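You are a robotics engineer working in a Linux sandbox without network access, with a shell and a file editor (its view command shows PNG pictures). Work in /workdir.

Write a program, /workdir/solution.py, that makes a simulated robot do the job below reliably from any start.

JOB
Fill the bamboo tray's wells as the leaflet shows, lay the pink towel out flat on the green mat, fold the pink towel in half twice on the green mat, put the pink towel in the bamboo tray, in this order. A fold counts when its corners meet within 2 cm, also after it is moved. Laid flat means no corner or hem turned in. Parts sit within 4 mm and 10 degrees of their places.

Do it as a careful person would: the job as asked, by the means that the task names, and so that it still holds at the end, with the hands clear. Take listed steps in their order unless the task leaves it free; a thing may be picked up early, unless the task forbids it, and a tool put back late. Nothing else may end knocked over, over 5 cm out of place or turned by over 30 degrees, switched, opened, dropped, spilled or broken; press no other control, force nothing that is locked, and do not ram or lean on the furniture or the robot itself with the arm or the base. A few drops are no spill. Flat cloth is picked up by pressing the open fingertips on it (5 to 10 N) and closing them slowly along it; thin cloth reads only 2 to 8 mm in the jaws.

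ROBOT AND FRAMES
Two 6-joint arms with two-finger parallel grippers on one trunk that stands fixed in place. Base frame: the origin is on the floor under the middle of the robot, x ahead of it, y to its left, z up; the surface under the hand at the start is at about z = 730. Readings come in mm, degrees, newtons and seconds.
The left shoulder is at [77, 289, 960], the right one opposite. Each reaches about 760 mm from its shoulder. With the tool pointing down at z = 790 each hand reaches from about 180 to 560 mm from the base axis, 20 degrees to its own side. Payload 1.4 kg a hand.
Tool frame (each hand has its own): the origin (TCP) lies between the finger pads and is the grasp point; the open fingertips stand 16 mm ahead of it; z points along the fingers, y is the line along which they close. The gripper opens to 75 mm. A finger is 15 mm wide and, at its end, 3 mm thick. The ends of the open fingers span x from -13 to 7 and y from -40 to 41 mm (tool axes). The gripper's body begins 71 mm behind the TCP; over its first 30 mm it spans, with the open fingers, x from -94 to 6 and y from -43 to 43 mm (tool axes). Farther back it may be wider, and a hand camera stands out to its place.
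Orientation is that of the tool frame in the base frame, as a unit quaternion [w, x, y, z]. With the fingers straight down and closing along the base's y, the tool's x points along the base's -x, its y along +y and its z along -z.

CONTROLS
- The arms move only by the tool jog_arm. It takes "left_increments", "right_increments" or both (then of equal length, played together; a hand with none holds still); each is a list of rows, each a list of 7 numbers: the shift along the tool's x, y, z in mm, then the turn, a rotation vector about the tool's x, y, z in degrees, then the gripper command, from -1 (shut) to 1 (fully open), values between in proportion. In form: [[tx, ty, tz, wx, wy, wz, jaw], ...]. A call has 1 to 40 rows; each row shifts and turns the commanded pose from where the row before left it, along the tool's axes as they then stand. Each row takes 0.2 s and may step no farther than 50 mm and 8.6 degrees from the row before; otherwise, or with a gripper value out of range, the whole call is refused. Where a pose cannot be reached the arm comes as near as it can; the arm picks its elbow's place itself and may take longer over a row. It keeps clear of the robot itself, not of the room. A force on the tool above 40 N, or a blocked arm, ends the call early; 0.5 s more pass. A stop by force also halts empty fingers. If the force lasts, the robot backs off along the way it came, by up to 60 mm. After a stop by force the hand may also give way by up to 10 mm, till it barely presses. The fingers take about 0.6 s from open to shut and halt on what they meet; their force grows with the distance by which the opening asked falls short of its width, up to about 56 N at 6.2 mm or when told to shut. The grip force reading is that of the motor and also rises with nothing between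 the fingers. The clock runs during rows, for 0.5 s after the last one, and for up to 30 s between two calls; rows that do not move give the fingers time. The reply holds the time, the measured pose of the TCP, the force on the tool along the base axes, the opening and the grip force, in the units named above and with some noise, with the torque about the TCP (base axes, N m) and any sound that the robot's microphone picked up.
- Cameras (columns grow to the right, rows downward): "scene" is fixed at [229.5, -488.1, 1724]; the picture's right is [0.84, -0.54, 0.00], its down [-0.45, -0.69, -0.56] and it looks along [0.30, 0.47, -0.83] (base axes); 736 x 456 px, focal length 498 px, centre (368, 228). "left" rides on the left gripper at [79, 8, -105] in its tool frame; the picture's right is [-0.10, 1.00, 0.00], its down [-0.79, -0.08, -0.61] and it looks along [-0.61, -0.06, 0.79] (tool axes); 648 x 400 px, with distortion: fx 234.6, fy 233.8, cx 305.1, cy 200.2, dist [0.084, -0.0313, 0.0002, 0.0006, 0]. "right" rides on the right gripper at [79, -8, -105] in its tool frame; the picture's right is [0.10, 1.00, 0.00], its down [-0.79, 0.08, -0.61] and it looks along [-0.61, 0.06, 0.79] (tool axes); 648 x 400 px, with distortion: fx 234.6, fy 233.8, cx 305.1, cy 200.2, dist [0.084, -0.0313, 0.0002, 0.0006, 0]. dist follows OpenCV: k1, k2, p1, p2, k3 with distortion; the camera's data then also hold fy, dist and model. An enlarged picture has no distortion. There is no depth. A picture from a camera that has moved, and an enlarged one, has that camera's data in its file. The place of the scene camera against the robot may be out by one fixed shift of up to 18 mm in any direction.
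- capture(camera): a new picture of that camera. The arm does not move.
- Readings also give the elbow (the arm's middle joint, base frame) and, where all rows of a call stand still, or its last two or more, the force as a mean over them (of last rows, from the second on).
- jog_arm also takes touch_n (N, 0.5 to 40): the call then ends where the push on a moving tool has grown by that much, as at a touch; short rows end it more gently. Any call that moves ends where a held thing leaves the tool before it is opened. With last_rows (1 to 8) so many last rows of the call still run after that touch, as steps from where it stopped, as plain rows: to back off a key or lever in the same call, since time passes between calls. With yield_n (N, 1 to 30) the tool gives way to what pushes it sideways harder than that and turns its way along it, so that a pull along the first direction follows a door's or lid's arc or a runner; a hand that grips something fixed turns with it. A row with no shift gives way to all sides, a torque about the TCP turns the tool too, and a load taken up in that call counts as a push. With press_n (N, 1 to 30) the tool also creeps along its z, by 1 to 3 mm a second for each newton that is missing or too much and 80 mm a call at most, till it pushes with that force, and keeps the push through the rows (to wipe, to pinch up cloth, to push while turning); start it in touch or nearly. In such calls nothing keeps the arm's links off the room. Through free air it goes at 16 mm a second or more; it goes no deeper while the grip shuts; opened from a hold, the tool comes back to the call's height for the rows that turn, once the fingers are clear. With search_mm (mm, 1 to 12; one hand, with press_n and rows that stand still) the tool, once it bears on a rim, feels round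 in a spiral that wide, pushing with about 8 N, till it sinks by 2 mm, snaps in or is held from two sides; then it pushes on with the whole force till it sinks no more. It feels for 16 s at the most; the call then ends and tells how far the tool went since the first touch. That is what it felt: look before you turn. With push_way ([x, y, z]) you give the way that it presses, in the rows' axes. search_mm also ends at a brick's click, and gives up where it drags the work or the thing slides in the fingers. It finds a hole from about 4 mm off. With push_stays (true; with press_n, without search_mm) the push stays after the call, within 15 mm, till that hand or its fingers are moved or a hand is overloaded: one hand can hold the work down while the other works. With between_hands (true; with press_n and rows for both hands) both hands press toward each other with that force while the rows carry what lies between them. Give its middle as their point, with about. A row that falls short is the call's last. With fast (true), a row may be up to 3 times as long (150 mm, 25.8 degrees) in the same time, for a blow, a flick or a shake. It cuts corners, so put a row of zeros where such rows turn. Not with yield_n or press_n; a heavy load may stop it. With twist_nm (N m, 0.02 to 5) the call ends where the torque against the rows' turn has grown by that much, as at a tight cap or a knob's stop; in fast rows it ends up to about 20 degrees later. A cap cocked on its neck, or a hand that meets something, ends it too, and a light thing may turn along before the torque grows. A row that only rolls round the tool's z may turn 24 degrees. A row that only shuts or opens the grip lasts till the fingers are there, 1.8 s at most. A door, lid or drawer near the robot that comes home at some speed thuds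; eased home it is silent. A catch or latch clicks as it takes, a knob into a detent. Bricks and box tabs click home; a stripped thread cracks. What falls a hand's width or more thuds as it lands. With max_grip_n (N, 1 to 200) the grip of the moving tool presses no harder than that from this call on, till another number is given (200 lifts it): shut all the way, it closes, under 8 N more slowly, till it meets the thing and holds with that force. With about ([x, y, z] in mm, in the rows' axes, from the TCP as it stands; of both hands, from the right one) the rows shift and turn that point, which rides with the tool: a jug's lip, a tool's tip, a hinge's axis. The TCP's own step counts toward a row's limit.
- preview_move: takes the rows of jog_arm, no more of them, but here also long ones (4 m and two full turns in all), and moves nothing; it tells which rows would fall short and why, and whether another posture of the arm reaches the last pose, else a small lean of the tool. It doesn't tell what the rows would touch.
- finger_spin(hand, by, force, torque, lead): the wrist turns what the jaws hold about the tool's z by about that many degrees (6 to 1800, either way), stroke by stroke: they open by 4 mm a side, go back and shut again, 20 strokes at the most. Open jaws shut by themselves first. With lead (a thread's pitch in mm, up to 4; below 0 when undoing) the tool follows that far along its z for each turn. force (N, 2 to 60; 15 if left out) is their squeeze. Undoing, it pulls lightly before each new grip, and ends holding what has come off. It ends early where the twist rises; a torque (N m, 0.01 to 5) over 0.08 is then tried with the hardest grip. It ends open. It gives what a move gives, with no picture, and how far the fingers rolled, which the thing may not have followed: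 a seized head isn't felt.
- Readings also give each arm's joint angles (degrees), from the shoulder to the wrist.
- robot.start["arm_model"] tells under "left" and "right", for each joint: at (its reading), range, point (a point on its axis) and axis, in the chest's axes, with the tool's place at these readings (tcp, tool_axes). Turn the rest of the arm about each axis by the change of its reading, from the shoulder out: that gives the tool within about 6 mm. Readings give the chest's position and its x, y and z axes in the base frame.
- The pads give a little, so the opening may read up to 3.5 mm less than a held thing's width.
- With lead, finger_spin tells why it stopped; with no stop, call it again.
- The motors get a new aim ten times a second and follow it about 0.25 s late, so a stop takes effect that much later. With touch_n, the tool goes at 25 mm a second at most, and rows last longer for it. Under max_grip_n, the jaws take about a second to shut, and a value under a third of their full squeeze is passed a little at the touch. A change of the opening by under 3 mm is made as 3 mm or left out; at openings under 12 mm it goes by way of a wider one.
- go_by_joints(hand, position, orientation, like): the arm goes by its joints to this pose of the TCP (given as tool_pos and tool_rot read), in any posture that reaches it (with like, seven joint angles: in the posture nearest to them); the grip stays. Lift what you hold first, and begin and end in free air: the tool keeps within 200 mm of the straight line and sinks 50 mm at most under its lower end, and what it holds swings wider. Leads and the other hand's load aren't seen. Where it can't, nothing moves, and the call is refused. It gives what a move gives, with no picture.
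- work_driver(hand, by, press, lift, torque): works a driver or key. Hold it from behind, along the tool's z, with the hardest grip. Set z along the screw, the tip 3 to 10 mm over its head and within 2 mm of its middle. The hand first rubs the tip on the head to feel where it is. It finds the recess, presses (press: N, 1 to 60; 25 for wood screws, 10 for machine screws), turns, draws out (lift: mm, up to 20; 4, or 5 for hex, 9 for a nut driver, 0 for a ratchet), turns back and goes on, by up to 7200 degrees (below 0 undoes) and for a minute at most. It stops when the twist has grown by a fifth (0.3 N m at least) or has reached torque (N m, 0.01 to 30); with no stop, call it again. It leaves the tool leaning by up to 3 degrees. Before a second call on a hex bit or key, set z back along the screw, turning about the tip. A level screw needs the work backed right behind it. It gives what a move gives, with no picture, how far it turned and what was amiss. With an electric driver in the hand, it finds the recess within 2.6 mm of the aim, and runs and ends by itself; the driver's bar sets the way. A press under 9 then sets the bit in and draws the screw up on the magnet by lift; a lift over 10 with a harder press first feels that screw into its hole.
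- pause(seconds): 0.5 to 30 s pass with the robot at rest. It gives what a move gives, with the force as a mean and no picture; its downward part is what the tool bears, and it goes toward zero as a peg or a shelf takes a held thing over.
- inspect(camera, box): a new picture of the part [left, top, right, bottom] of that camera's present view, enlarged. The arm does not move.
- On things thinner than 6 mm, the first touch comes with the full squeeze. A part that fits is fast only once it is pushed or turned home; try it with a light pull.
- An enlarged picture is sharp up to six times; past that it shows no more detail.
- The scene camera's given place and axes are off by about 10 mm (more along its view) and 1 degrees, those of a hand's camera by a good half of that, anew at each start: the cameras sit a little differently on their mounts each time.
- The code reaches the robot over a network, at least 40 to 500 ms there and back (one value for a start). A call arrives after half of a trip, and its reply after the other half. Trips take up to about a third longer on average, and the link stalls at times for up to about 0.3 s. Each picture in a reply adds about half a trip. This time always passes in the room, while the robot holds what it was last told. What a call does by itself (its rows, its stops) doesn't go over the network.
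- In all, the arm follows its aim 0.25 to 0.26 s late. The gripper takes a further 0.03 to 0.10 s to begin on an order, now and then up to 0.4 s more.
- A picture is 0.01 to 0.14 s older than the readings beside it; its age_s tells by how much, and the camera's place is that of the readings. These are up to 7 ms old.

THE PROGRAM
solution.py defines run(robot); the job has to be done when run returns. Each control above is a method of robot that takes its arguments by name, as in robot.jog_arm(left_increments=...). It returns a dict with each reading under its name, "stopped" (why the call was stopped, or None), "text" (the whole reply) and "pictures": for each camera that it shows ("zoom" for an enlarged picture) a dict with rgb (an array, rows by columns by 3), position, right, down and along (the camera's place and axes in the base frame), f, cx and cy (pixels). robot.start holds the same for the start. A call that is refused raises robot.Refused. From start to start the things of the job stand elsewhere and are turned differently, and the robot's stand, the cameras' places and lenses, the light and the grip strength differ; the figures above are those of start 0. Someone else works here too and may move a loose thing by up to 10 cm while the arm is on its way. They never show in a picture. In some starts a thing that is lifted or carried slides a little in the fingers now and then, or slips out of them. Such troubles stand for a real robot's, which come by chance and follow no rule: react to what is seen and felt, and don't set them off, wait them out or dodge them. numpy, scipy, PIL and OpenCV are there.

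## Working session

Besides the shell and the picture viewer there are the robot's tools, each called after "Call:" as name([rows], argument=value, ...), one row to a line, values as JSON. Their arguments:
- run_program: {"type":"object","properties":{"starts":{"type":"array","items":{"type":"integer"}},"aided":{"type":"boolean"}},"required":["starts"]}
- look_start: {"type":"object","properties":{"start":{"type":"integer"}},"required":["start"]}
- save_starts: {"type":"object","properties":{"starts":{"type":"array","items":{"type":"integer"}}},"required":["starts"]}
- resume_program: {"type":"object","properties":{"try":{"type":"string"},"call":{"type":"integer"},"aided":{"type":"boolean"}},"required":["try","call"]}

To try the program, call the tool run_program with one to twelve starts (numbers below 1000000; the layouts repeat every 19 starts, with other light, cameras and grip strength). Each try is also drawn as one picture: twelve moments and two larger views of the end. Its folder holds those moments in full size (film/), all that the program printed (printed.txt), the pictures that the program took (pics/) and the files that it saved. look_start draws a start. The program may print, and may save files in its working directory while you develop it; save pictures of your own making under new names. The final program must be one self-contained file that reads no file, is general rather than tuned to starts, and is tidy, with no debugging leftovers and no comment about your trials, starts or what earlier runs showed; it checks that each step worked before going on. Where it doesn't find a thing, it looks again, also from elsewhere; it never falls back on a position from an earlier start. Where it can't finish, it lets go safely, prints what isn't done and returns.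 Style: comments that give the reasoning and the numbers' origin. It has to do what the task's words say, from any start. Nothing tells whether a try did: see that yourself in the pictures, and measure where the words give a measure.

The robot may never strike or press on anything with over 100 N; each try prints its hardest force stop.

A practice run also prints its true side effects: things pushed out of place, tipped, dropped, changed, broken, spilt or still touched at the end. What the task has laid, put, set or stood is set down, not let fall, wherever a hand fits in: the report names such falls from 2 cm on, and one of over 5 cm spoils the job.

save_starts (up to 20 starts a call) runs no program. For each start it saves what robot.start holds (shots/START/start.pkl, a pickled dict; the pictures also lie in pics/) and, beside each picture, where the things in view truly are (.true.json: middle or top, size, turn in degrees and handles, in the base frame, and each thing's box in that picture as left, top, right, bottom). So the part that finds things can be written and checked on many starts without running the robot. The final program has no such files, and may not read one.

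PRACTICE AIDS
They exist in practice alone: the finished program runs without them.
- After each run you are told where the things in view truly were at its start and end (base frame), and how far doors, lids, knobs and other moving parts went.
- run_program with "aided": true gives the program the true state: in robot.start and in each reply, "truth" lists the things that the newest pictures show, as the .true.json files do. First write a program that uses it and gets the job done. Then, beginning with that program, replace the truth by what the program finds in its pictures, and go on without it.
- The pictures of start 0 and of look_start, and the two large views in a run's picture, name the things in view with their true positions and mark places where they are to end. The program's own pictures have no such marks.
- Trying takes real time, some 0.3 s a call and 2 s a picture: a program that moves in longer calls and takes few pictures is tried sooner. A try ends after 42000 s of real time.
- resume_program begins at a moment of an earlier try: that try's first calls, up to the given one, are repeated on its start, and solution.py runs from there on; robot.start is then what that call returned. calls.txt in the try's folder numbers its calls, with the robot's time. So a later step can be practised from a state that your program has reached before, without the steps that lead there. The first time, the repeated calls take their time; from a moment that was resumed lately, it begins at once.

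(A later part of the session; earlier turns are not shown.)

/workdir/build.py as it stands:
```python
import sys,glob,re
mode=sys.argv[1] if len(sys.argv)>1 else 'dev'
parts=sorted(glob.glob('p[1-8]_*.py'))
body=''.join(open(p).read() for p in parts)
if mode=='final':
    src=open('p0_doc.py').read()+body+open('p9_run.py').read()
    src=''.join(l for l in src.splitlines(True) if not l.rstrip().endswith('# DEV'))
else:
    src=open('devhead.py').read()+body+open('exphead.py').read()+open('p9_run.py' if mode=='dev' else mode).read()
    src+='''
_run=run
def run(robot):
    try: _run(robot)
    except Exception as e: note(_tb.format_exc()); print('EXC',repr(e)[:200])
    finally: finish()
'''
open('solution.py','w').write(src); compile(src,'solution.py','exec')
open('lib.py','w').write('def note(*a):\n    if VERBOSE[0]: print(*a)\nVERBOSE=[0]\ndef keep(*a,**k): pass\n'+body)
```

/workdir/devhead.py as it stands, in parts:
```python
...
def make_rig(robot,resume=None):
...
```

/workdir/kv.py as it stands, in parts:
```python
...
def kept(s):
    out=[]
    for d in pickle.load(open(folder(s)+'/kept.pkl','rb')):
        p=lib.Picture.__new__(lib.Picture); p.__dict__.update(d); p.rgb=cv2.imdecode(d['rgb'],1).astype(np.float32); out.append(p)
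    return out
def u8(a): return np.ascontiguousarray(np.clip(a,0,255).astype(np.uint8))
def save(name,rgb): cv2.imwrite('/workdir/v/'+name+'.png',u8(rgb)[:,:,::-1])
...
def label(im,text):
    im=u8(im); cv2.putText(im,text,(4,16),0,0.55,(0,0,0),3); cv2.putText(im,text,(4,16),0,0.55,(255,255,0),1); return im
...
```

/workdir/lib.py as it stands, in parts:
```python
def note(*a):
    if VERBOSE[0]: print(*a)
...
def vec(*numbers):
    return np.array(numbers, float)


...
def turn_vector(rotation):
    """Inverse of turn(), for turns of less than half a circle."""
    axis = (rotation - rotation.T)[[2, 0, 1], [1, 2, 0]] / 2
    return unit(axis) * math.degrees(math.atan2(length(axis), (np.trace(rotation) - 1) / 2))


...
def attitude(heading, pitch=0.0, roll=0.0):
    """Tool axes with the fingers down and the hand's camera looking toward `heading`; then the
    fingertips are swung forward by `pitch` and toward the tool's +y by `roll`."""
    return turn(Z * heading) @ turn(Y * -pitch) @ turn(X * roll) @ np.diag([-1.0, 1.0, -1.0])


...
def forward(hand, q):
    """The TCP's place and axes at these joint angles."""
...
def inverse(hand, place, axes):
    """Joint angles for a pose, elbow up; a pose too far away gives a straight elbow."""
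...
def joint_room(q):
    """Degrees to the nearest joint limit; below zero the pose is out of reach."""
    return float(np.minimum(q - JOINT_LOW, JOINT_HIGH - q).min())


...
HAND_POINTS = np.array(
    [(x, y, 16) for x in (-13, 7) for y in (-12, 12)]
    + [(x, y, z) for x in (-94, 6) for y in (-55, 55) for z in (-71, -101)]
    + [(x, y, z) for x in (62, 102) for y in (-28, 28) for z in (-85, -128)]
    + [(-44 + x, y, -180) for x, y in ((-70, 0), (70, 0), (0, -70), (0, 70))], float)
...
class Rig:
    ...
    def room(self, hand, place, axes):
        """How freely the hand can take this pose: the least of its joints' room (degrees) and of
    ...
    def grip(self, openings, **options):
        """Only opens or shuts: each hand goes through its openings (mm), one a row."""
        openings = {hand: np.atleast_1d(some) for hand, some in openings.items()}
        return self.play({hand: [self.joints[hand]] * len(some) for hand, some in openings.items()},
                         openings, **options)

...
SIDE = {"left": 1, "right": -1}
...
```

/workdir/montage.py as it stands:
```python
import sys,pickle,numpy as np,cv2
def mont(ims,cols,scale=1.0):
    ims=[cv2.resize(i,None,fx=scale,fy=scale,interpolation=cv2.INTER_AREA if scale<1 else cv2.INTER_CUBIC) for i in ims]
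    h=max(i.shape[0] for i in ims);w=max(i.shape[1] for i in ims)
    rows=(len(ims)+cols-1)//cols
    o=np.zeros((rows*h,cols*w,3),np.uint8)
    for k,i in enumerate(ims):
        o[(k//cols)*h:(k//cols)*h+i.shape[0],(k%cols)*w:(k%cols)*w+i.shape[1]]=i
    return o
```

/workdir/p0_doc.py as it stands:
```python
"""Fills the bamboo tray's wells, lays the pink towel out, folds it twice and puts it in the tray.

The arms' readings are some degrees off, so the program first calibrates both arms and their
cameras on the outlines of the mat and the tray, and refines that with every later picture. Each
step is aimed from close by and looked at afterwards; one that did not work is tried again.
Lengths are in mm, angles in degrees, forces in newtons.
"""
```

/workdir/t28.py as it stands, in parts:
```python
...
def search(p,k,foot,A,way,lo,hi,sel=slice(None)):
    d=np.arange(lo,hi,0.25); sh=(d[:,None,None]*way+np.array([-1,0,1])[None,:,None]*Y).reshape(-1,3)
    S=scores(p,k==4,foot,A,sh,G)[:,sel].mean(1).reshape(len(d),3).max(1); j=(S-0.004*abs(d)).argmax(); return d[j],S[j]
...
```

```bash
cd /workdir && ./last 4 'HEM|HANG|LEAN|F1| Q |SPAN|REGRIP|SHEET|PAIR|TOW |shut|Trouble' 150
```

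```text
== 080_start0
#26 42s SHEET 0 area 35 L [182. 238.] W [205. 184.] gaps [21. 37. 24. 13.] wav 38.6 mid [480. 229.] dir 171
#26 42s TOW right [375.2 176.7 730. ] [ 292.1 -115.2  730. ] 28.2
#35 64s REGRIP (8.1, 24.3) (6.5, 48.5) None
#36 64s PINCH right shut [6.9 5.1 4.3] w 6.5  c2[-25.  -4.  13.] c1[48. 46.  3.]
#45 87s SHEET 0 area 58 L [251. 374.] W [168. 229.] gaps [ 5. 11.  2. 10.] wav 14.9 mid [372.  58.] dir 45
#45 87s PAIR -3.3 [555.4  89.  735. ] [ 290.6 -138.2  735. ] True [0.0, 0.0]
#45 87s PAIR -28.1 [555.4  89.  735. ] [ 257.5 -114.1  735. ] True [0.0, 0.0]
#55 111s REGRIP (5.5, 11.7) (3.6, 49.6) None
#56 111s PINCH left shut [ 2.8 -3.2  4.8] w 3.6  c3[ 6. 16.  3.]
#66 130s PINCH right shut [6.8 5.3 5.7] w 4.9  c2[13. -2.  8.]
#68 139s SPAN hang 303.6 (3.4, 48.0, -4.8) (4.7, 43.0, 7.3)
#69 144s SPAN laid 314.4 (3.6, 48.1, -8.9) (4.7, 43.1, 6.2)
#76 160s SHEET 0 area 105 L [404. 318.] W [252. 269.] gaps [4. 6. 1. 1.] wav 35.9 mid [450. 134.] dir 87
#76 160s PAIR 76.7 [322.1 327.9 735. ] [325. -82. 735.] False [0.0, 0.0]
#88 184s PINCH left shut [4.4 0.5 3.7] w 3.9  c0[-18.  10.   1.]
#97 206s PINCH right shut [6.1 8.  5.8] w 3.9  c1[-19. -14.   3.]
#99 214s SPAN hang 333.6 (3.9, 47.2, -0.2) (3.6, 56.5, 0.5)
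#100 219s SPAN laid 332.0 (3.9, 47.7, -0.9) (3.6, 55.7, -0.4)
#112 245s SHEET 0 area 114 L [403. 420.] W [275. 273.] gaps [4. 4. 5. 1.] wav 4.4 mid [423. 140.] dir 91
#115 256s HEM -136.2 139.8
#122 268s PINCH left shut [1.1 3.3 1.7] w 3.9  c0[ -14. -116.    3.] c3[ -8. 119.   6.]
#124 273s HEM -137.9 140.2
#132 287s PINCH right shut [ 0.9 -2.3  3.7] w 3.9  c2[ -15. -117.    3.] c1[-10. 119.   3.]
#137 296s HANG left c0[ -15.    8. -119.] 120 c3[   6.    4. -120.] 121
#137 296s HANG right c1[ -11.  -11. -124.] 125 c2[  -6.  -12. -127.] 127
#138 302s LEAN 22 15
#145 322s SHEET 1 area 57 L [407. 408.] W [145. 149.] gaps [ 3. 11.  1.  1.] wav 15.7 mid [410. 144.] dir 88
#145 322s F1 2 -7
#145 322s F1 3 -7
#156 342s PINCH left shut [-5.3  1.4  4.4] w 8.6  c2[-40. -35.   3.] c1[-45. -32.   6.]
#159 352s Q down (0, 0, 3) (1, -7, 8) (-76, 9, 30) (-70, 9, 36) max 78
#163 359s Q unrolled (0, 0, 3) (2, -7, 8) (-76, 10, 32) (-62, 5, 39) max 79
#173 384s SHEET 2 area 30 L [217. 206.] W [141. 142.] gaps [ 7.  2. 14.  1.] wav 8.8 mid [398. 253.] dir 85
#173 384s Q seen (0, 0, 3) (-29, -8, 3) (-27, -15, 8) (-14, 0, 16) max 31
== 080_start12
#26 31s SHEET 0 area 32 L [227. 239.] W [23. 51.] gaps [12.  5. 10.  8.] wav 30.0 mid [453. 110.] dir 28
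#26 31s TOW right [336.7  82.  730. ] [ 287.3 -175.6  730. ] 122.3
#37 48s PINCH right shut [5.3 1.9 5.8] w 9.0  c2[ 24. -11.   3.] c1[ 38. -84.   3.]
#46 67s SHEET 0 area 61 L [371. 335.] W [ 34. 236.] gaps [13.  1.  3.  6.] wav 28.9 mid [379. -67.] dir 60
#46 67s PAIR -23.2 [553.6   7.5 735. ] [ 298.6 -224.6  735. ] True [5.0, 0.0]
#56 84s PINCH left shut [ 8.1 -7.2  6.7] w 3.5  c3[ 4. 15.  3.]
#66 111s REGRIP (5.5, 12.8) (3.7, 50.0) None
#67 111s PINCH right shut [5.7 4.7 3.7] w 3.7  c2[-22. -23.   3.]
#69 119s SPAN hang 322.3 (3.2, 60.0, -1.7) (3.7, 50.6, 4.1)
#70 123s SPAN laid 328.8 (3.2, 59.7, -2.0) (3.7, 50.4, 0.0)
#77 138s SHEET 0 area 113 L [394. 403.] W [259. 272.] gaps [19.  2.  1.  8.] wav 16.7 mid [423. 137.] dir 91
#77 138s PAIR 47.9 [548.8 332.1 735. ] [551.1 -71.1 735. ] True [0.0, 5.0]
#89 158s PINCH left shut [2.9 0.9 4.6] w 3.7  c3[-0. 15.  3.]
#100 176s PINCH right shut [7.  6.  4.4] w 3.7  c2[  6. -11.   1.]
#102 183s SPAN hang 330.2 (3.5, 60.0, -0.9) (3.7, 48.0, 0.3)
#103 188s SPAN laid 331.8 (3.5, 60.2, 0.3) (3.7, 48.4, -2.5)
#112 210s SHEET 0 area 114 L [413. 386.] W [272. 279.] gaps [8. 5. 2. 9.] wav 18.8 mid [416. 146.] dir 89
#112 210s PAIR 34.9 [280.7 350.9 735. ] [279.7 -55.  735. ] False [5.0, 5.0]
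#123 227s PINCH left shut [-0.8  0.4 11.6] w 0.0  c0[-15.  28.   3.]
#135 242s REGRIP (20.5, 0.1) (0.0, 0.0) (0.0, 45.5)
#136 242s PINCH left shut [-2.3  2.6 10.6] w 0.0  c0[-13.  27.   3.]
#145 256s SHEET 0 area 114 L [414. 386.] W [272. 279.] gaps [8. 4. 2. 9.] wav 18.7 mid [416. 146.] dir 89
#145 256s PAIR 11.4 [281.5 351.4 735. ] [279.8 -55.2 735. ] False [5.0, 5.0]
#156 273s REGRIP (22.3, 0.2) (0.0, 45.7) None
#157 273s PINCH left shut [ 1.8  0.9 10.8] w 0.0  c0[-18.  28.   3.]
#166 283s PINCH left shut [ 2.5  0.1 12.6] w 0.0  c0[-19.  28.   3.]
#175 300s SHEET 0 area 113 L [414. 386.] W [271. 277.] gaps [9. 3. 2. 8.] wav 17.2 mid [415. 146.] dir 89
#175 300s PAIR -10.7 [279.8 350.1 735. ] [291.2 -63.4 735. ] False [5.0, 5.0]
#188 316s REGRIP (33.1, 0.1) (0.0, 3.1) (14.0, 0.0)
#189 316s PINCH left shut [-1.9  0.8 10.1] w 14.0  c0[-15.  28.   3.]
#198 330s PINCH right shut [0.7 8.7 4.2] w 3.9  c1[-17.  -2.   9.]
#213 362s SHEET 0 area 111 L [396. 410.] W [263. 284.] gaps [4. 3. 7. 5.] wav 14.2 mid [354.  16.] dir 104
#213 362s PAIR 58.4 [437.4 250.3 735. ] [ 526.4 -148.   735. ] True [0.0, 0.0]
#213 362s PAIR 41.5 [176.5 164.7 735. ] [ 283.9 -217.4  735. ] False [51.0, 17.0]
#222 380s PINCH left shut [ 4.6 -0.9  3.4] w 3.7  c3[ 2. 14.  3.]
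#231 394s PINCH right shut [4.7 7.  5. ] w 3.7  c2[ 5. -6.  1.]
#233 401s SPAN hang 329.3 (3.5, 59.9, -0.6) (3.5, 54.5, 2.5)
#234 406s SPAN laid 335.1 (3.5, 60.2, -0.6) (3.5, 53.9, 1.0)
    raise Trouble("the towel does not come to lie as it should")
<run_path>.Trouble: the towel does not come to lie as it should
== 080_start18
#26 33s SHEET 0 area 35 L [235. 256.] W [127.  62.] gaps [ 7.  1.  9. 13.] wav 29.6 mid [362. 346.] dir 3
#26 33s TOW left [249.  291.9 730. ] [285.4 -26.2 730. ] 67.0
#39 63s REGRIP (3.9, 10.6) (2.8, 55.2) None
#40 63s PINCH left shut [12.2 -2.3  4.3] w 2.8  c2[-13.   0.  10.] c1[83.  9.  2.]
    raise Trouble(f"the towel's way is out of the {hand} arm's reach")
<run_path>.Trouble: the towel's way is out of the left arm's reach
== 080_start6
#26 31s SHEET 0 area 33 L [204. 223.] W [ 85. 141.] gaps [2. 3. 3. 2.] wav 24.1 mid [601. 137.] dir 172
#26 31s TOW right [477.9  98.8 730. ] [ 343. -174.  730.] -13.4
#37 58s REGRIP (6.0, 9.3) (4.0, 48.4) None
#38 58s PINCH right shut [10.4  8.4  5.5] w 4.0  c2[-10.   1.   1.] c1[33. 72.  3.]
#47 79s SHEET 0 area 54 L [272. 391.] W [126. 240.] gaps [ 3.  0.  9. 24.] wav 22.6 mid [450. -14.] dir 45
#47 79s PAIR 13.4 [633.9  25.6 735. ] [ 338.6 -200.3  735. ] True [20.0, 0.0]
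#47 79s PAIR -44.3 [426.3 163.5 735. ] [ 338.6 -200.3  735. ] False [0.0, 0.0]
#58 103s REGRIP (5.0, 8.6) (3.4, 56.2) None
#59 103s PINCH left shut [ 9.6 -8.5  6.2] w 3.4  c3[ 4. 22.  3.]
#68 117s PINCH right shut [8.9 8.2 4.6] w 5.6  c2[ 3. -2.  3.]
#70 125s SPAN hang 322.5 (3.4, 55.1, -1.9) (5.4, 43.8, 3.6)
#71 130s SPAN laid 331.4 (3.4, 54.9, -3.2) (5.4, 43.0, -1.0)
#78 144s SHEET 0 area 110 L [404. 376.] W [265. 273.] gaps [18.  8.  1.  5.] wav 14.9 mid [497. 159.] dir 91
#78 144s PAIR 22.4 [625.6 351.1 735. ] [640.2 -31.5 735. ] True [5.0, 25.0]
#78 144s PAIR -30.0 [353.7 354.2 735. ] [418.3 -61.8 735. ] False [0.0, 0.0]
#87 163s PINCH left shut [5.2 0.8 4.1] w 3.6  c3[ 4. 13.  3.]
#97 180s PINCH right shut [17.   9.5  5.5] w 3.6  c2[-9. -9.  1.]
#99 187s SPAN hang 331.3 (3.6, 48.7, -0.7) (3.6, 42.4, 2.9)
#100 192s SPAN laid 336.6 (3.6, 49.2, -1.2) (3.6, 42.7, 2.2)
#107 212s SHEET 0 area 115 L [416. 398.] W [276. 278.] gaps [3. 7. 1. 7.] wav 3.2 mid [489. 150.] dir 89
#110 221s HEM -142.0 133.1
#117 230s PINCH left shut [2.4 3.3 2. ] w 4.0  c0[ -17. -116.    3.] c3[-12. 118.   5.]
#119 235s HEM -141.1 133.9
#126 244s PINCH right shut [0.5 0.1 0.8] w 4.0  c1[-15. 117.   3.] c2[ -17. -119.    3.]
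#131 253s HANG left c3[   3.   13. -120.] 121 c0[ -24.   14. -119.] 122
#131 253s HANG right c1[  -2.  -15. -119.] 120 c2[   4.  -16. -123.] 124
#132 257s LEAN 16 7
#139 271s SHEET 1 area 59 L [412. 412.] W [147. 146.] gaps [3. 6. 1. 4.] wav 4.1 mid [459. 144.] dir 88
#139 271s F1 2 -6
#139 271s F1 4 -7
#150 289s PINCH left shut [-0.3 -1.3  6.2] w 8.0  c2[-42. -30.   3.] c1[-47. -29.   8.]
#153 297s Q down (0, 0, 3) (1, -6, 9) (-71, 6, 29) (-61, 6, 37) max 73
#157 308s Q unrolled (0, 0, 3) (1, -6, 9) (8, 8, 22) (-6, 6, 23) max 16
#167 330s SHEET 2 area 31 L [219. 204.] W [140. 149.] gaps [10.  2. 12.  4.] wav 6.4 mid [450. 248.] dir 85
#167 330s Q seen (0, 0, 3) (0, -6, 9) (9, 7, 22) (-5, 7, 23) max 16
```

```bash
cd /workdir && ./lg 080_start12 '^#(11[3-9]|12[0-3]) ' 170; ./lg 080_start12 'TOWEL seen' 200; ./lg 080_start18 '^#(39|4[0-2]) ' 170; cat cv.py kv.py
```

```text
#113 215s   jog 20  r [257.2, -397.8, 980.2] F[2.7, -0.1, 1.4] w74.5 g0.1 
#114 217s   jog 8  l [278.4, 324.5, 843.9] F[2.2, 0.8, 0.0] w74.5 g0.0 
#115 217s shift [-1  0] 0.2 0.7
#116 219s   jog 6  l [273.7, 323.4, 763.9] F[-0.5, -0.1, 1.4] w44.4 g0.1 
#117 220s   jog 1  l [279.9, 323.7, 763.6] F[-1.3, 1.4, 1.3] w44.4 g0.1 
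#118 221s   jog 1  l [279.2, 324.6, 763.5] F[0.0, 0.5, -1.1] w44.4 g0.0 
#120 223s   jog 8 {'press_n': 8, 'push_way': [0.18, -0.003, 0.984]} l [276.9, 324.1, 756.4] F[-0.4, -0.3, 1.4] w44.4 g0.2 
#121 224s   jog 8 {'press_n': 8, 'push_way': [0.172, -0.001, 0.985]} l [276.8, 324.1, 755.8] F[1.8, -1.1, 7.5] w44.4 g0.0 ["left hand out of reach, approached as far as t
#121 224s PINCH left pressed [-0.5 -0.1 11.8] w 44.4  c0[-16.  29.   3.]
#122 227s   jog 8 {'press_n': 8, 'push_way': [0.17, -0.003, 0.985]} l [276.5, 324.5, 755.6] F[5.9, -1.3, 10.2] w0.0 g45.8 
#123 227s PINCH left shut [-0.8  0.4 11.6] w 0.0  c0[-15.  28.   3.]
#26 31s TOWEL seen [[501, 236, 733], [386, 165, 733], [324, 108, 734], [585, 154, 733]] 0.28 top 796.0 sides [135, 84, 265, 117] [218, 199]
#46 67s TOWEL seen [[336, 155, 735], [316, -27, 733], [243, -182, 734], [552, 16, 735]] 0.53 top 768.0 sides [183, 171, 366, 256] [349, 239]
#77 138s TOWEL seen [[268, 338, 733], [341, -21, 733], [553, -64, 733], [541, 343, 734]] 0.98 top 746.0 sides [366, 216, 407, 273] [492, 415]
#112 210s TOWEL seen [[269, 355, 733], [287, -43, 733], [545, -33, 733], [542, 350, 733]] 0.98 top 754.0 sides [398, 258, 383, 273] [476, 468]
#145 256s TOWEL seen [[269, 355, 733], [287, -43, 733], [545, -33, 733], [542, 350, 733]] 0.98 top 754.0 sides [398, 258, 383, 273] [476, 468]
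#175 300s TOWEL seen [[269, 355, 733], [287, -43, 733], [545, -33, 733], [542, 350, 733]] 0.98 top 754.0 sides [398, 258, 383, 273] [476, 468]
#213 362s TOWEL seen [[167, 168, 728], [284, -211, 733], [528, -139, 733], [429, 261, 733]] 0.96 top 744.0 sides [396, 254, 412, 278] [473, 493]
#39 63s   jog 1 {'max_grip_n': 45} l [237.7, 294.4, 745.8] F[-0.2, -2.0, 9.4] w2.8 g55.2 
#39 63s REGRIP (3.9, 10.6) (2.8, 55.2) None
#40 63s PINCH left shut [12.2 -2.3  4.3] w 2.8  c2[-13.   0.  10.] c1[83.  9.  2.]
#41 64s   jog 5  l [232.5, 295.4, 781.9] F[-0.3, -0.7, -2.1] w2.8 g54.5 
#41 64s Traceback (most recent call last):
#41 64s real time 97.5
"""cloth views: cv.py runs [cols] [scale] [max]"""
from kv import *
from lib import *
ims=[]
for r in sys.argv[1].split(','):
    K=kept(r); n=0
    for i,p in enumerate(K):
        if p.tag!='cloth': continue
        n+=1
        if len(sys.argv)>4 and str(n) not in sys.argv[4].split(','): continue
        mid=(p.outline.max(0)+p.outline.min(0))/2; pl=Plan(mid[:2]-(210,270),mid[:2]+(210,270),1); im=pl.view(p,735)
        if K[i-2].tag=='look':
            o=pl.view(K[i-2],735); m=im.max(-1)<6; im[m]=o[m]
        im=u8(im); px=lambda q:np.int32((q[...,:2]-pl.low)[...,::-1])
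        cv2.polylines(im,[px(p.outline)],True,(255,255,0))
        for t in p.tips: cv2.line(im,px(t[0]),px(t[0]+20*t[1]),(0,0,255),2)
        C=tr(p,'pink towel','own_corners')
        im=u8(im[::-1,::-1]); f=lambda q:(np.array([540,420])-px(q)).tolist()
        if C is not None:
            C=C+at_height(p.state[36:39],0)-at_height(tr(p,'green mat','top'),0)
            for k,q in enumerate(C): cv2.circle(im,f(q),3,(255,0,0),-1); cv2.putText(im,str(k),f(q),0,.7,(255,255,255),2)
        sc=float(sys.argv[3]) if len(sys.argv)>3 else .7
        ims.append(label(cv2.resize(im,None,fx=sc,fy=sc,interpolation=cv2.INTER_AREA),f'{r.split("start")[-1]} #{p.n} {p.area/1000:.0f}'))
save('b',mont(ims,int(sys.argv[2]) if len(sys.argv)>2 else 4))
"""kept.pkl viewer: kv.py run [sel] [cols] [width]; sel = tag names or indices (comma list, a:b ranges)"""
import sys,pickle,glob,numpy as np,cv2
import lib
from montage import mont
def folder(s):
    g=sorted(glob.glob('/workdir/runs/*'+s)) if not s[0].isdigit() or '_' not in s else sorted(glob.glob('/workdir/runs/'+s))
    return g[-1]
def kept(s):
    out=[]
    for d in pickle.load(open(folder(s)+'/kept.pkl','rb')):
        p=lib.Picture.__new__(lib.Picture); p.__dict__.update(d); p.rgb=cv2.imdecode(d['rgb'],1).astype(np.float32); out.append(p)
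    return out
def u8(a): return np.ascontiguousarray(np.clip(a,0,255).astype(np.uint8))
def save(name,rgb): cv2.imwrite('/workdir/v/'+name+'.png',u8(rgb)[:,:,::-1])
def tr(p,name,key='centre'):
    for t in p.truth or []:
        if t['name']==name and key in t: return np.array(t[key])
def label(im,text):
    im=u8(im); cv2.putText(im,text,(4,16),0,0.55,(0,0,0),3); cv2.putText(im,text,(4,16),0,0.55,(255,255,0),1); return im
def select(K,sel):
    idx=[]
    for s in sel.split(','):
        if ':' in s: idx+=list(range(len(K)))[slice(*[int(x) if x else None for x in s.split(':')])]
        elif s.lstrip('-').isdigit(): idx.append(int(s)%len(K))
        else: idx+=[i for i,p in enumerate(K) if p.tag.startswith(s)]
    return sorted(set(idx))
if __name__=='__main__':
    K=kept(sys.argv[1])
    if len(sys.argv)<3: print(' '.join(f'{i}:{p.tag}#{p.n}' for i,p in enumerate(K))); sys.exit()
    idx=select(K,sys.argv[2]); cols=int(sys.argv[3]) if len(sys.argv)>3 else 3; w=int(sys.argv[4]) if len(sys.argv)>4 else 500
    save('a',mont([label(cv2.resize(K[i].rgb,None,fx=w/K[i].rgb.shape[1],fy=w/K[i].rgb.shape[1],interpolation=cv2.INTER_AREA),f'{i} {K[i].tag} #{K[i].n}') for i in idx],cols))
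```

```bash
cd /workdir && python cv.py 080_start12,080_start6,080_start0 6 0.42 2>&1 | tail -3
```

```text
(no output)
```

View /workdir/v/b.png

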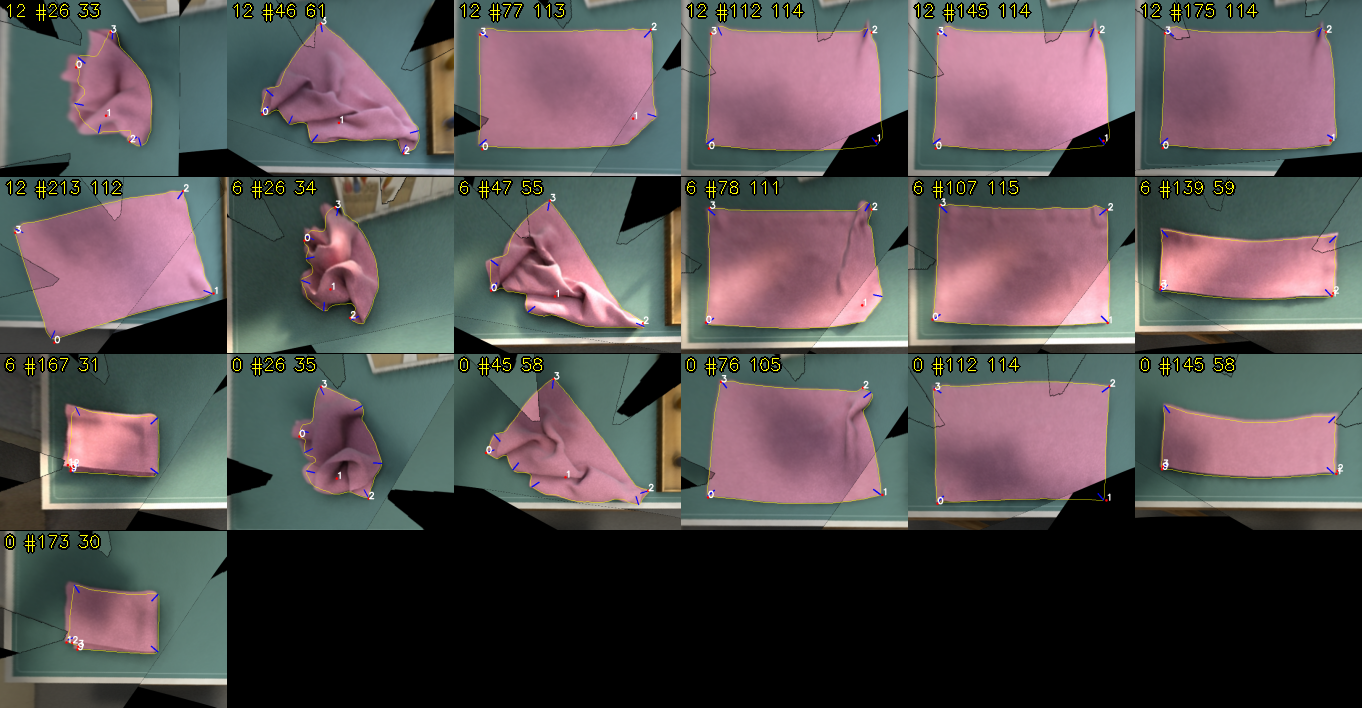

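```bash
cd /workdir && grep -A1 '^#121 ' runs/080_start12/log.txt | head -1 | cut -c120-400; grep -h -o 'out of reach[^]]*' runs/080*/log.txt | sort | uniq -c; cat p1_base.py | sed -n 60,144p; grep -n 'def press_down' -A16 p4_parts.py; grep -n 'BEAM' p2_see.py | head
```

```text
.0 ["left hand out of reach, approached as far as the arm can: row 2 (row 2: the arm would meet the robot's body; short by 0.0 mm and 0.0 degrees)"]
      1 out of reach, approached as far as the arm can: row 1 (row 1: the arm can't take that pose from this posture; short by 0.0 mm and 3.0 degrees)"
      2 out of reach, approached as far as the arm can: row 1 (row 1: the arm would meet the robot's body; short by 0.0 mm and 0.0 degrees)"
      1 out of reach, approached as far as the arm can: row 1 (row 1: the arm would meet the robot's body; short by 6.0 mm and 0.0 degrees)", "right hand out of reach, approached as far as the arm can: row 1 (row 1: the arm would meet the robot's body; short by 3.0 mm and 0.0 degrees)"
      2 out of reach, approached as far as the arm can: row 1 (row 1: the arm would meet the robot's body; short by 9.0 mm and 0.0 degrees)"
      4 out of reach, approached as far as the arm can: row 2 (row 2: the arm would meet the robot's body; short by 0.0 mm and 0.0 degrees)"
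      1 out of reach, approached as far as the arm can: row 2 (row 2: the arm would meet the robot's body; short by 8.0 mm and 0.0 degrees)"
      2 out of reach, approached as far as the arm can: row 3 (row 3: the arm would meet the robot's body; short by 0.0 mm and 0.0 degrees)"
      1 out of reach, approached as far as the arm can: row 4 (row 4: the arm would meet the robot's body; short by 0.0 mm and 0.0 degrees)"
      1 out of reach, approached as far as the arm can: row 4 (row 4: the arm would meet the robot's body; short by 15.0 mm and 0.0 degrees)"
      1 out of reach, approached as far as the arm can: row 4 (row 4: the arm would meet the robot's body; short by 4.0 mm and 0.0 degrees)"
      1 out of reach, approached as far as the arm can: row 5 (row 5: the arm would meet the robot's body; short by 0.0 mm and 0.0 degrees)"
      1 out of reach, approached as far as the arm can: row 8 (row 8: the arm would meet the robot's body; short by 0.0 mm and 0.0 degrees)"

def turn_vector(rotation):
    """Inverse of turn(), for turns of less than half a circle."""
    axis = (rotation - rotation.T)[[2, 0, 1], [1, 2, 0]] / 2
    return unit(axis) * math.degrees(math.atan2(length(axis), (np.trace(rotation) - 1) / 2))


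def from_quaternion(q):
    angle = 2 * math.atan2(length(vec(*q[1:])), q[0])
    return turn(unit(vec(*q[1:])) * math.degrees(angle))


def attitude(heading, pitch=0.0, roll=0.0):
    """Tool axes with the fingers down and the hand's camera looking toward `heading`; then the
    fingertips are swung forward by `pitch` and toward the tool's +y by `roll`."""
    return turn(Z * heading) @ turn(Y * -pitch) @ turn(X * roll) @ np.diag([-1.0, 1.0, -1.0])


def leaning(rotation, way, angle):
    """`rotation` with the fingertips swung by `angle` toward the level direction `way`."""
    return turn(np.cross(unit(at_height(way, 0)), Z) * angle) @ rotation


def to_base(pose, points):
    """Points given in a flat frame (x, y, yaw) on the table, in the base frame."""
    return np.asarray(points, float) @ turn(Z * pose[2]).T + at_height(pose, 0)


def from_base(pose, points):
    return (np.asarray(points, float) - at_height(pose, 0)) @ turn(Z * pose[2])


# ---------------------------------------------------------------------------------------------
# The arms. The links are the distances between the joint points of robot.start["arm_model"].
# ---------------------------------------------------------------------------------------------

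ARM_BASE = {"left": vec(60, 300, 960), "right": vec(60, -300, 960)}
BEAM_FRONT, BEAM_TOP = 135.0, 900.0  # the beam that carries the arms
SHOULDER_OUT, UPPER_ARM, FOREARM, WRIST_LINK = 20.0, 264.0, vec(-60, 0, 245), 74.0
WRIST_TO_TCP = vec(44, 0, 166.2)
CAMERA_AT = {"left": vec(79, 8, -105), "right": vec(79, -8, -105)}
# The joints' ranges less a few degrees for the calibration offsets. The elbow is straight at 14
# degrees and is kept well short of that, where the arm would be weak along its length.
JOINT_LOW = vec(-135, -80, 26, -85, -80, -113)
JOINT_HIGH = vec(135, 110, 160, 85, 80, 113)


def forward(hand, q):
    """The TCP's place and axes at these joint angles."""
    axes = turn(Z * q[0])
    place = ARM_BASE[hand] + axes[:, 0] * SHOULDER_OUT
    for angle, link in zip(q[1:4], (Z * UPPER_ARM, FOREARM, Z * WRIST_LINK)):
        axes = axes @ turn(Y * angle)
        place = place + axes @ link
    axes = axes @ turn(X * q[4]) @ turn(Z * q[5])
    return place + axes @ WRIST_TO_TCP, axes


def inverse(hand, place, axes):
    """Joint angles for a pose, elbow up; a pose too far away gives a straight elbow."""
    wrist = place - axes @ WRIST_TO_TCP - ARM_BASE[hand]
    yaw = bearing(wrist)
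    m = turn(Z * -yaw) @ axes
    pitch = math.atan2(m[0, 2], m[2, 2]) % (2 * math.pi)
    out = math.hypot(wrist[0], wrist[1]) - SHOULDER_OUT - WRIST_LINK * math.sin(pitch)
    up = wrist[2] - WRIST_LINK * math.cos(pitch)
    forearm = math.hypot(FOREARM[0], FOREARM[2])
    bend = math.acos(max(-1, min(1, (out**2 + up**2 - UPPER_ARM**2 - forearm**2)
                                 / (2 * UPPER_ARM * forearm))))
    shoulder = math.atan2(out, up) - math.atan2(forearm * math.sin(bend),
                                                UPPER_ARM + forearm * math.cos(bend))
    elbow = bend - math.atan2(FOREARM[0], FOREARM[2])
    side, roll = math.asin(max(-1, min(1, -m[1, 2]))), math.atan2(m[1, 0], m[1, 1])
    return vec(yaw, *np.degrees([shoulder, elbow, pitch - shoulder - elbow, side, roll]))


def joint_room(q):
    """Degrees to the nearest joint limit; below zero the pose is out of reach."""
    return float(np.minimum(q - JOINT_LOW, JOINT_HIGH - q).min())


def behind_beam(points, eye):
    """Whether the beam hides the points from a camera at `eye`."""
    part = np.clip((BEAM_TOP + 5 - points[..., 2]) / (eye[2] - points[..., 2]), 0, 1)
    return points[..., 0] + part * (eye[0] - points[..., 0]) < BEAM_FRONT + 12
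294:def press_down(rig, hand, force, openings, **options):
295-    """Lets the hand creep straight down till it presses with that force, a row for each opening."""
296-    down = [round(float(k), 3) for k in -rig.pose(hand)[1][2]]
297-    return rig.grip({hand: openings}, press_n=force, push_way=down, **options)
298-
299-
300-HELD_BOX = (205, 80, 405, 275)  # holds all of a gripped part
301-
302-
303-class Held:
304-    """A part that a hand has just gripped where it stood; the pads have centred and squared it."""
305-
306-    def __init__(self, rig, hand, part, foot):
307-        self.rig, self.hand, self.part = rig, hand, part
308-        place, axes = rig.pose(hand)
309-        self.foot_in_tool = (foot - place) @ axes * (1, 0, 1)
310-        self.heading = bearing(axes[:, 1]) - 90
```

```bash
cd /workdir
cat > exp_prev.py <<'E'
def run(robot):
    import re,pickle
    rig=make_rig(robot); out=[]
    for hand,ys in (('left',(0,120,220,300,380,460)),('right',(-300,-120))):
      P0,A0=forward(hand,rig.joints[hand]); s=SIDE[hand]
      for y in ys:
        for heading,pitch,z in ((0,0,748),(0,15,748),(0,30,748),(-40,15,748),(40,15,748),(-90,0,748),(0,15,800),(0,15,860)):
            A=attitude(heading*s,pitch); P=vec(380,y,z); mid=vec(380,y,950)
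            if joint_room(inverse(hand,P,A))<0: continue
            rows=[[*((mid-P0)@A0),*turn_vector(A0.T@A),1],[*((P-mid)@A),0,0,0,1]]+[[*(vec(-6,0,0)@A),0,0,0,1]]*38
            r=robot.preview_move(**{hand+'_increments':[[float(x) for x in row] for row in rows]})
            m=re.search(r"row (\d+): ([^;]*)",r['text'])
            if not out: note(r['text'][:900])
            k=int(m.group(1)) if m else 41; x=380-6*(k-2)
            pts=vec(x,y,z)+HAND_POINTS@A.T
            out.append((hand,y,heading,pitch,z,x,m.group(2)[:40] if m else None,round(pts[:,0].min()),round(joint_room(inverse(hand,vec(x,y,z),A))),round(rig.room(hand,vec(x,y,z),A))))
            note('B',*out[-1])
E
python build.py exp_prev.py
```

```text
(no output)
```

Call:
run_program(starts=[12], aided=true)

```text
start 12: the program ran to its end; ended at 5 s after 64 calls; force stops 0; side effects: none; picture: runs/081_start12/film.png
truly, at the start (base frame, mm): base coat bottle middle [448.0, -383.0, 772.0], turned -88.0 degrees; colour coat bottle middle [381.0, -336.0, 772.0], turned -88.0 degrees; gloss coat bottle middle [314.0, -289.0, 772.0], turned -88.0 degrees; nail oil bottle middle [449.0, -283.0, 772.0], turned -88.0 degrees; sanding block middle [313.0, -387.0, 772.0], turned -88.0 degrees; pink towel middle [432.0, 149.0, 752.0], its own corners [[501.0, 236.0, 733.0], [386.0, 165.0, 733.0], [324.0, 108.0, 734.0], [585.0, 154.0, 733.0]], 28% lying open; green mat top [510.0, -35.0, 730.0], turned 90.0 degrees; bamboo tray top [385.0, -336.0, 735.0], turned -88.0 degrees; bamboo tray middle [411.0, -335.0, 743.0], turned -88.0 degrees; swatch stick middle [474.0, -568.0, 748.0], turned 89.0 degrees; leaflet middle [742.0, -97.0, 863.0], turned -78.0 degrees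; swatch stick middle [508.0, -568.0, 748.0], turned 90.0 degrees
truly, at the end (base frame, mm): base coat bottle middle [448.0, -383.0, 772.0], turned -88.0 degrees; colour coat bottle middle [381.0, -336.0, 772.0], turned -88.0 degrees; gloss coat bottle middle [314.0, -289.0, 772.0], turned -88.0 degrees; nail oil bottle middle [449.0, -283.0, 772.0], turned -88.0 degrees; sanding block middle [313.0, -387.0, 772.0], turned -88.0 degrees; pink towel middle [432.0, 149.0, 752.0], its own corners [[501.0, 236.0, 733.0], [386.0, 165.0, 733.0], [324.0, 108.0, 734.0], [585.0, 154.0, 733.0]], 28% lying open; green mat top [510.0, -35.0, 730.0], turned 90.0 degrees; bamboo tray top [385.0, -336.0, 735.0], turned -88.0 degrees; bamboo tray middle [411.0, -335.0, 743.0], turned -88.0 degrees; swatch stick middle [474.0, -568.0, 748.0], turned 89.0 degrees; leaflet middle [742.0, -97.0, 863.0], turned -78.0 degrees; swatch stick middle [508.0, -568.0, 748.0], turned 90.0 degrees
```

```bash
cd /workdir && head -5 $(ls -d runs/* | tail -1)/log.txt | cut -c1-600; ./last 1 ' B ' 110 | sed 's/^#[0-9]* [0-9]*s B //; s/the arm would meet the robot.s//; s/the arm can.t take that pose.*post/POSE/' | paste - - | column -t | cut -c1-170
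```

```text
#0 0s left hand would fall short: row 1, 24, 25, 26, 27, 28, 29, 30, 31, 32, 33, 34, 35, 36, 37, 38, 39, 40 (row 1: joint 4 at its end (1 is at the shoulder); short by 11.0 mm and 0.0 degrees; no clear posture reaches the last pose from here; it does with the tool turned by [0.0, 30.0, 0.0] degrees about the base axes)
#0 0s B left 0 0 0 748 386 joint 4 at its end (1 is at the shoulder 284 34 34
#0 0s B left 0 0 15 748 290 the arm would meet the robot's body 158 51 4
#0 0s B left 0 0 30 748 308 the arm would meet the robot's body 156 43 3
#0 0s B left 0 -40 15 748 260 the arm would meet the robot's body 141 44 -4bash: column: command not found
```

```bash
cd /workdir && ./last 1 ' B ' 110 | sed 's/^#[0-9]* [0-9]*s B //; s/the arm would meet the robot.s//; s/the arm can.t take that pose.*post/POSE/; s/at its end.*shoulder//' | paste - - - | cut -c1-170
```

```text
== 081_start12	left 0 0 0 748 386 joint 4  284 34 34	left 0 0 15 748 290  body 158 51 4
left 0 0 30 748 308  body 156 43 3	left 0 -40 15 748 260  body 141 44 -4	left 0 40 15 748 272  body 153 18 2
left 0 -90 0 748 386 joint 4  316 34 34	left 0 0 15 800 182  body 50 40 -27	left 0 0 15 860 164  body 32 40 3
left 120 0 0 748 248  body 146 31 -2	left 120 0 15 748 290  body 158 26 4	left 120 0 30 748 308  body 156 17 3
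left 120 -40 15 748 260  body 141 19 -4	left 120 40 15 748 272  body 153 26 2	left 120 -90 0 748 224  body 154 26 9
left 120 0 15 800 182  body 50 13 -27	left 120 0 15 860 164  body 32 19 3	left 220 0 0 748 248  body 146 18 -2
left 220 0 15 748 290  body 158 14 4	left 220 0 30 748 308  body 156 3 3	left 220 -40 15 748 260  body 141 7 -4
left 220 40 15 748 272  body 153 12 2	left 220 -90 0 748 224  body 154 9 9	left 220 0 15 800 212  body 80 2 -27
left 220 0 15 860 194  body 62 9 -14	left 300 0 0 748 248  body 146 15 -2	left 300 0 15 748 290  body 158 10 4
left 300 0 30 748 308  body 156 -1 -1	left 300 -40 15 748 260  body 141 4 -4	left 300 40 15 748 272  body 153 7 2
left 300 -90 0 748 224  body 154 0 0	left 300 0 15 800 230  body 98 1 -20	left 300 0 15 860 254  body 122 14 -6
left 380 0 0 748 248  body 146 18 -2	left 380 0 15 748 290  body 158 14 4	left 380 0 30 748 308  body 156 3 3
left 380 -40 15 748 218  body 99 1 -25	left 380 40 15 748 272  body 153 10 2	left 380 -90 0 748 224  body 154 0 0
left 380 0 15 800 200  body 68 0 0	left 380 0 15 860 164  body 32 5 -13	left 460 0 0 748 164  body 62 12 -38
left 460 0 15 748 182  body 50 5 -44	left 460 0 30 748 200  body 48 -1 -1	left 460 -40 15 748 218  body 99 13 -25
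left 460 40 15 748 272  body 153 19 2	left 460 -90 0 748 266 joint 6  196 -6 -6	left 460 0 15 800 182  body 50 9 -27
left 460 0 15 860 164  body 32 16 3	right -300 0 0 748 248  body 146 15 -2	right -300 0 15 748 290  body 158 10 4
right -300 0 30 748 308  body 156 -1 -1	right -300 -40 15 748 260  body 141 4 -4	right -300 40 15 748 272  body 153 7 2
right -300 -90 0 748 224  body 154 0 0	right -300 0 15 800 230  body 98 1 -20	right -300 0 15 860 254  body 122 14 -6
right -120 0 0 748 248  body 146 31 -2	right -120 0 15 748 290  body 158 26 4	right -120 0 30 748 308  body 156 17 3
right -120 -40 15 748 260  body 141 19 -4	right -120 40 15 748 272  body 153 26 2	right -120 -90 0 748 386 the arm would meet the other arm 316 49 40
right -120 0 15 800 182  body 50 13 -27	right -120 0 15 860 164  body 32 19 3	
```

```bash
cd /workdir && cat > t40.py <<'E'
from kv import *
ims=[]
for r in ('080_start0','080_start6'):
    K=kept(r); i=[k for k,p in enumerate(K) if p.tag=='unrolled'][0]
    for p in (K[i-2],K[i-1],K[i]): ims.append(label(u8(p.rgb[20:320,100:520]),f'{r} {p.tag}'))
save('a',mont(ims,3))
E
python t40.py; ./lg 080_start0 '^#(14[6-9]|15[0-9]|16[0-3]) ' 150;  ./last 5 'pressed' 100 | head -24
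```

```text
#146 325s   jog 4  r [252.9, -394.2, 976.1] F[0.9, -1.0, 1.2] w39.8 g0.1 
#147 328s   jog 13  l [384.3, -22.1, 844.7] F[-3.7, 3.3, -0.1] w74.9 g0.1 
#148 328s shift [-1 -2] 0.3 0.6
#149 332s   jog 6  l [378.4, -22.4, 764.0] F[-3.4, 2.4, 0.9] w54.1 g0.1 
#150 333s   jog 1  l [383.3, -25.6, 767.4] F[-4.1, 2.6, 1.3] w54.1 g0.1 
#151 334s   jog 1  l [379.5, -22.5, 764.8] F[2.7, -2.9, -1.1] w54.1 g0.0 
#153 337s   jog 8 {'press_n': 10, 'push_way': [-0.005, -0.008, 1.0]} l [378.6, -23.2, 752.0] F[2.8, -0.7, 13.9] w54.1 g0.0 
#154 340s   jog 8 {'press_n': 10, 'push_way': [-0.009, 0.002, 1.0]} l [378.7, -23.4, 752.3] F[-2.5, 2.8, 11.1] w54.1 g0.1 
#154 340s PINCH left pressed [-2.8  0.5  4.3] w 54.1  c2[-46. -40.   5.] c1[-52. -36.  10.]
#155 342s   jog 8 {'press_n': 10, 'push_way': [-0.009, 0.002, 1.0]} l [376.4, -22.6, 752.5] F[1.1, -0.2, 9.8] w8.6 g40.7 
#156 342s PINCH left shut [-5.3  1.4  4.4] w 8.6  c2[-40. -35.   3.] c1[-45. -32.   6.]
#157 345s   jog 5  l [383.1, -13.2, 774.4] F[3.3, -3.9, -0.9] w7.8 g43.6 
#158 350s   jog 21  l [392.4, 280.8, 791.8] F[-1.5, -1.7, 0.7] w7.0 g47.2 
#159 352s   jog 7  l [392.2, 311.5, 770.4] F[-2.1, -3.1, 2.3] w7.3 g46.9 
#159 352s W 7.3 [ 1.2 -1.6 24.2]
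#159 352s Q down (0, 0, 3) (1, -7, 8) (-76, 9, 30) (-70, 9, 36) max 78
#160 355s   jog 3  l [390.3, 309.9, 771.5] F[1.2, 1.1, 1.6] w43.7 g0.0 
#161 357s   jog 7  l [392.4, 348.3, 809.7] F[1.6, 1.1, -1.4] w43.7 g0.0 
#162 359s   jog 5  l [386.0, 346.8, 883.1] F[1.7, 1.1, -0.7] w43.7 g0.0 
#163 359s Q unrolled (0, 0, 3) (2, -7, 8) (-76, 10, 32) (-62, 5, 39) max 79
== 080_start0
#33 55s PINCH right pressed [2.  2.3 5.5] w 39.8  c2[-25.  -2.   3.] c1[52. 43.  2.]
#53 102s PINCH left pressed [ 1.  -1.3  4.6] w 43.9  c3[ 6. 30.  3.]
#64 127s PINCH right pressed [0.2 0.9 5.6] w 43.4  c2[ 11. -19.   6.]
#86 181s PINCH left pressed [ 1.6 -0.3  3.8] w 43.7  c0[-18.  30.   1.]
#95 198s PINCH right pressed [0.6 0.7 5.9] w 43.9  c1[-19. -26.   1.]
#120 265s PINCH left pressed [-2.5  1.5  1. ] w 47.8  c0[  -7. -132.    3.] c3[ -6. 139.   7.]
#130 284s PINCH right pressed [-0.  -1.   3.7] w 49.4  c2[ -15. -135.    3.] c1[ -6. 138.   3.]
#154 340s PINCH left pressed [-2.8  0.5  4.3] w 54.1  c2[-46. -40.   5.] c1[-52. -36.  10.]
== 080_start12
#35 44s PINCH right pressed [1.6 0.5 8.4] w 40.0  c2[22.  0.  3.] c1[ 37. -87.   3.]
#54 79s PINCH left pressed [ 1.1 -1.3  6.4] w 43.9  c3[ 5. 29.  3.]
#63 96s PINCH right pressed [-0.5  0.8  3.7] w 44.2  c2[-33. -33.   3.]
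#86 153s PINCH left pressed [-1.3 -0.1  4.6] w 43.9  c3[ 0. 32.  3.]
#97 172s PINCH right pressed [-1.1 -0.5  4.9] w 43.7  c2[  7. -27.   1.]
#121 224s PINCH left pressed [-0.5 -0.1 11.8] w 44.4  c0[-16.  29.   3.]
#131 236s PINCH left pressed [-1.5  1.2 11.6] w 54.1  c0[-14.  28.   3.]
#154 270s PINCH left pressed [ 2.6  0.4 11.6] w 43.9  c0[-19.  28.   3.]
#164 281s PINCH left pressed [ 2.6  0.2 12.7] w 54.1  c0[-19.  28.   3.]
#184 312s PINCH left pressed [ 0.  -0.7 12.1] w 44.2  c0[-17.  30.   3.]
#196 327s PINCH right pressed [0.1 1.4 4.1] w 43.7  c1[-6. -4.  2.]
#220 375s PINCH left pressed [-0.8  0.1  3.5] w 43.9  c3[ 3. 31.  3.]
#229 391s PINCH right pressed [2.  0.5 4.2] w 44.2  c2[  3. -25.   1.]
== 080_start18
```

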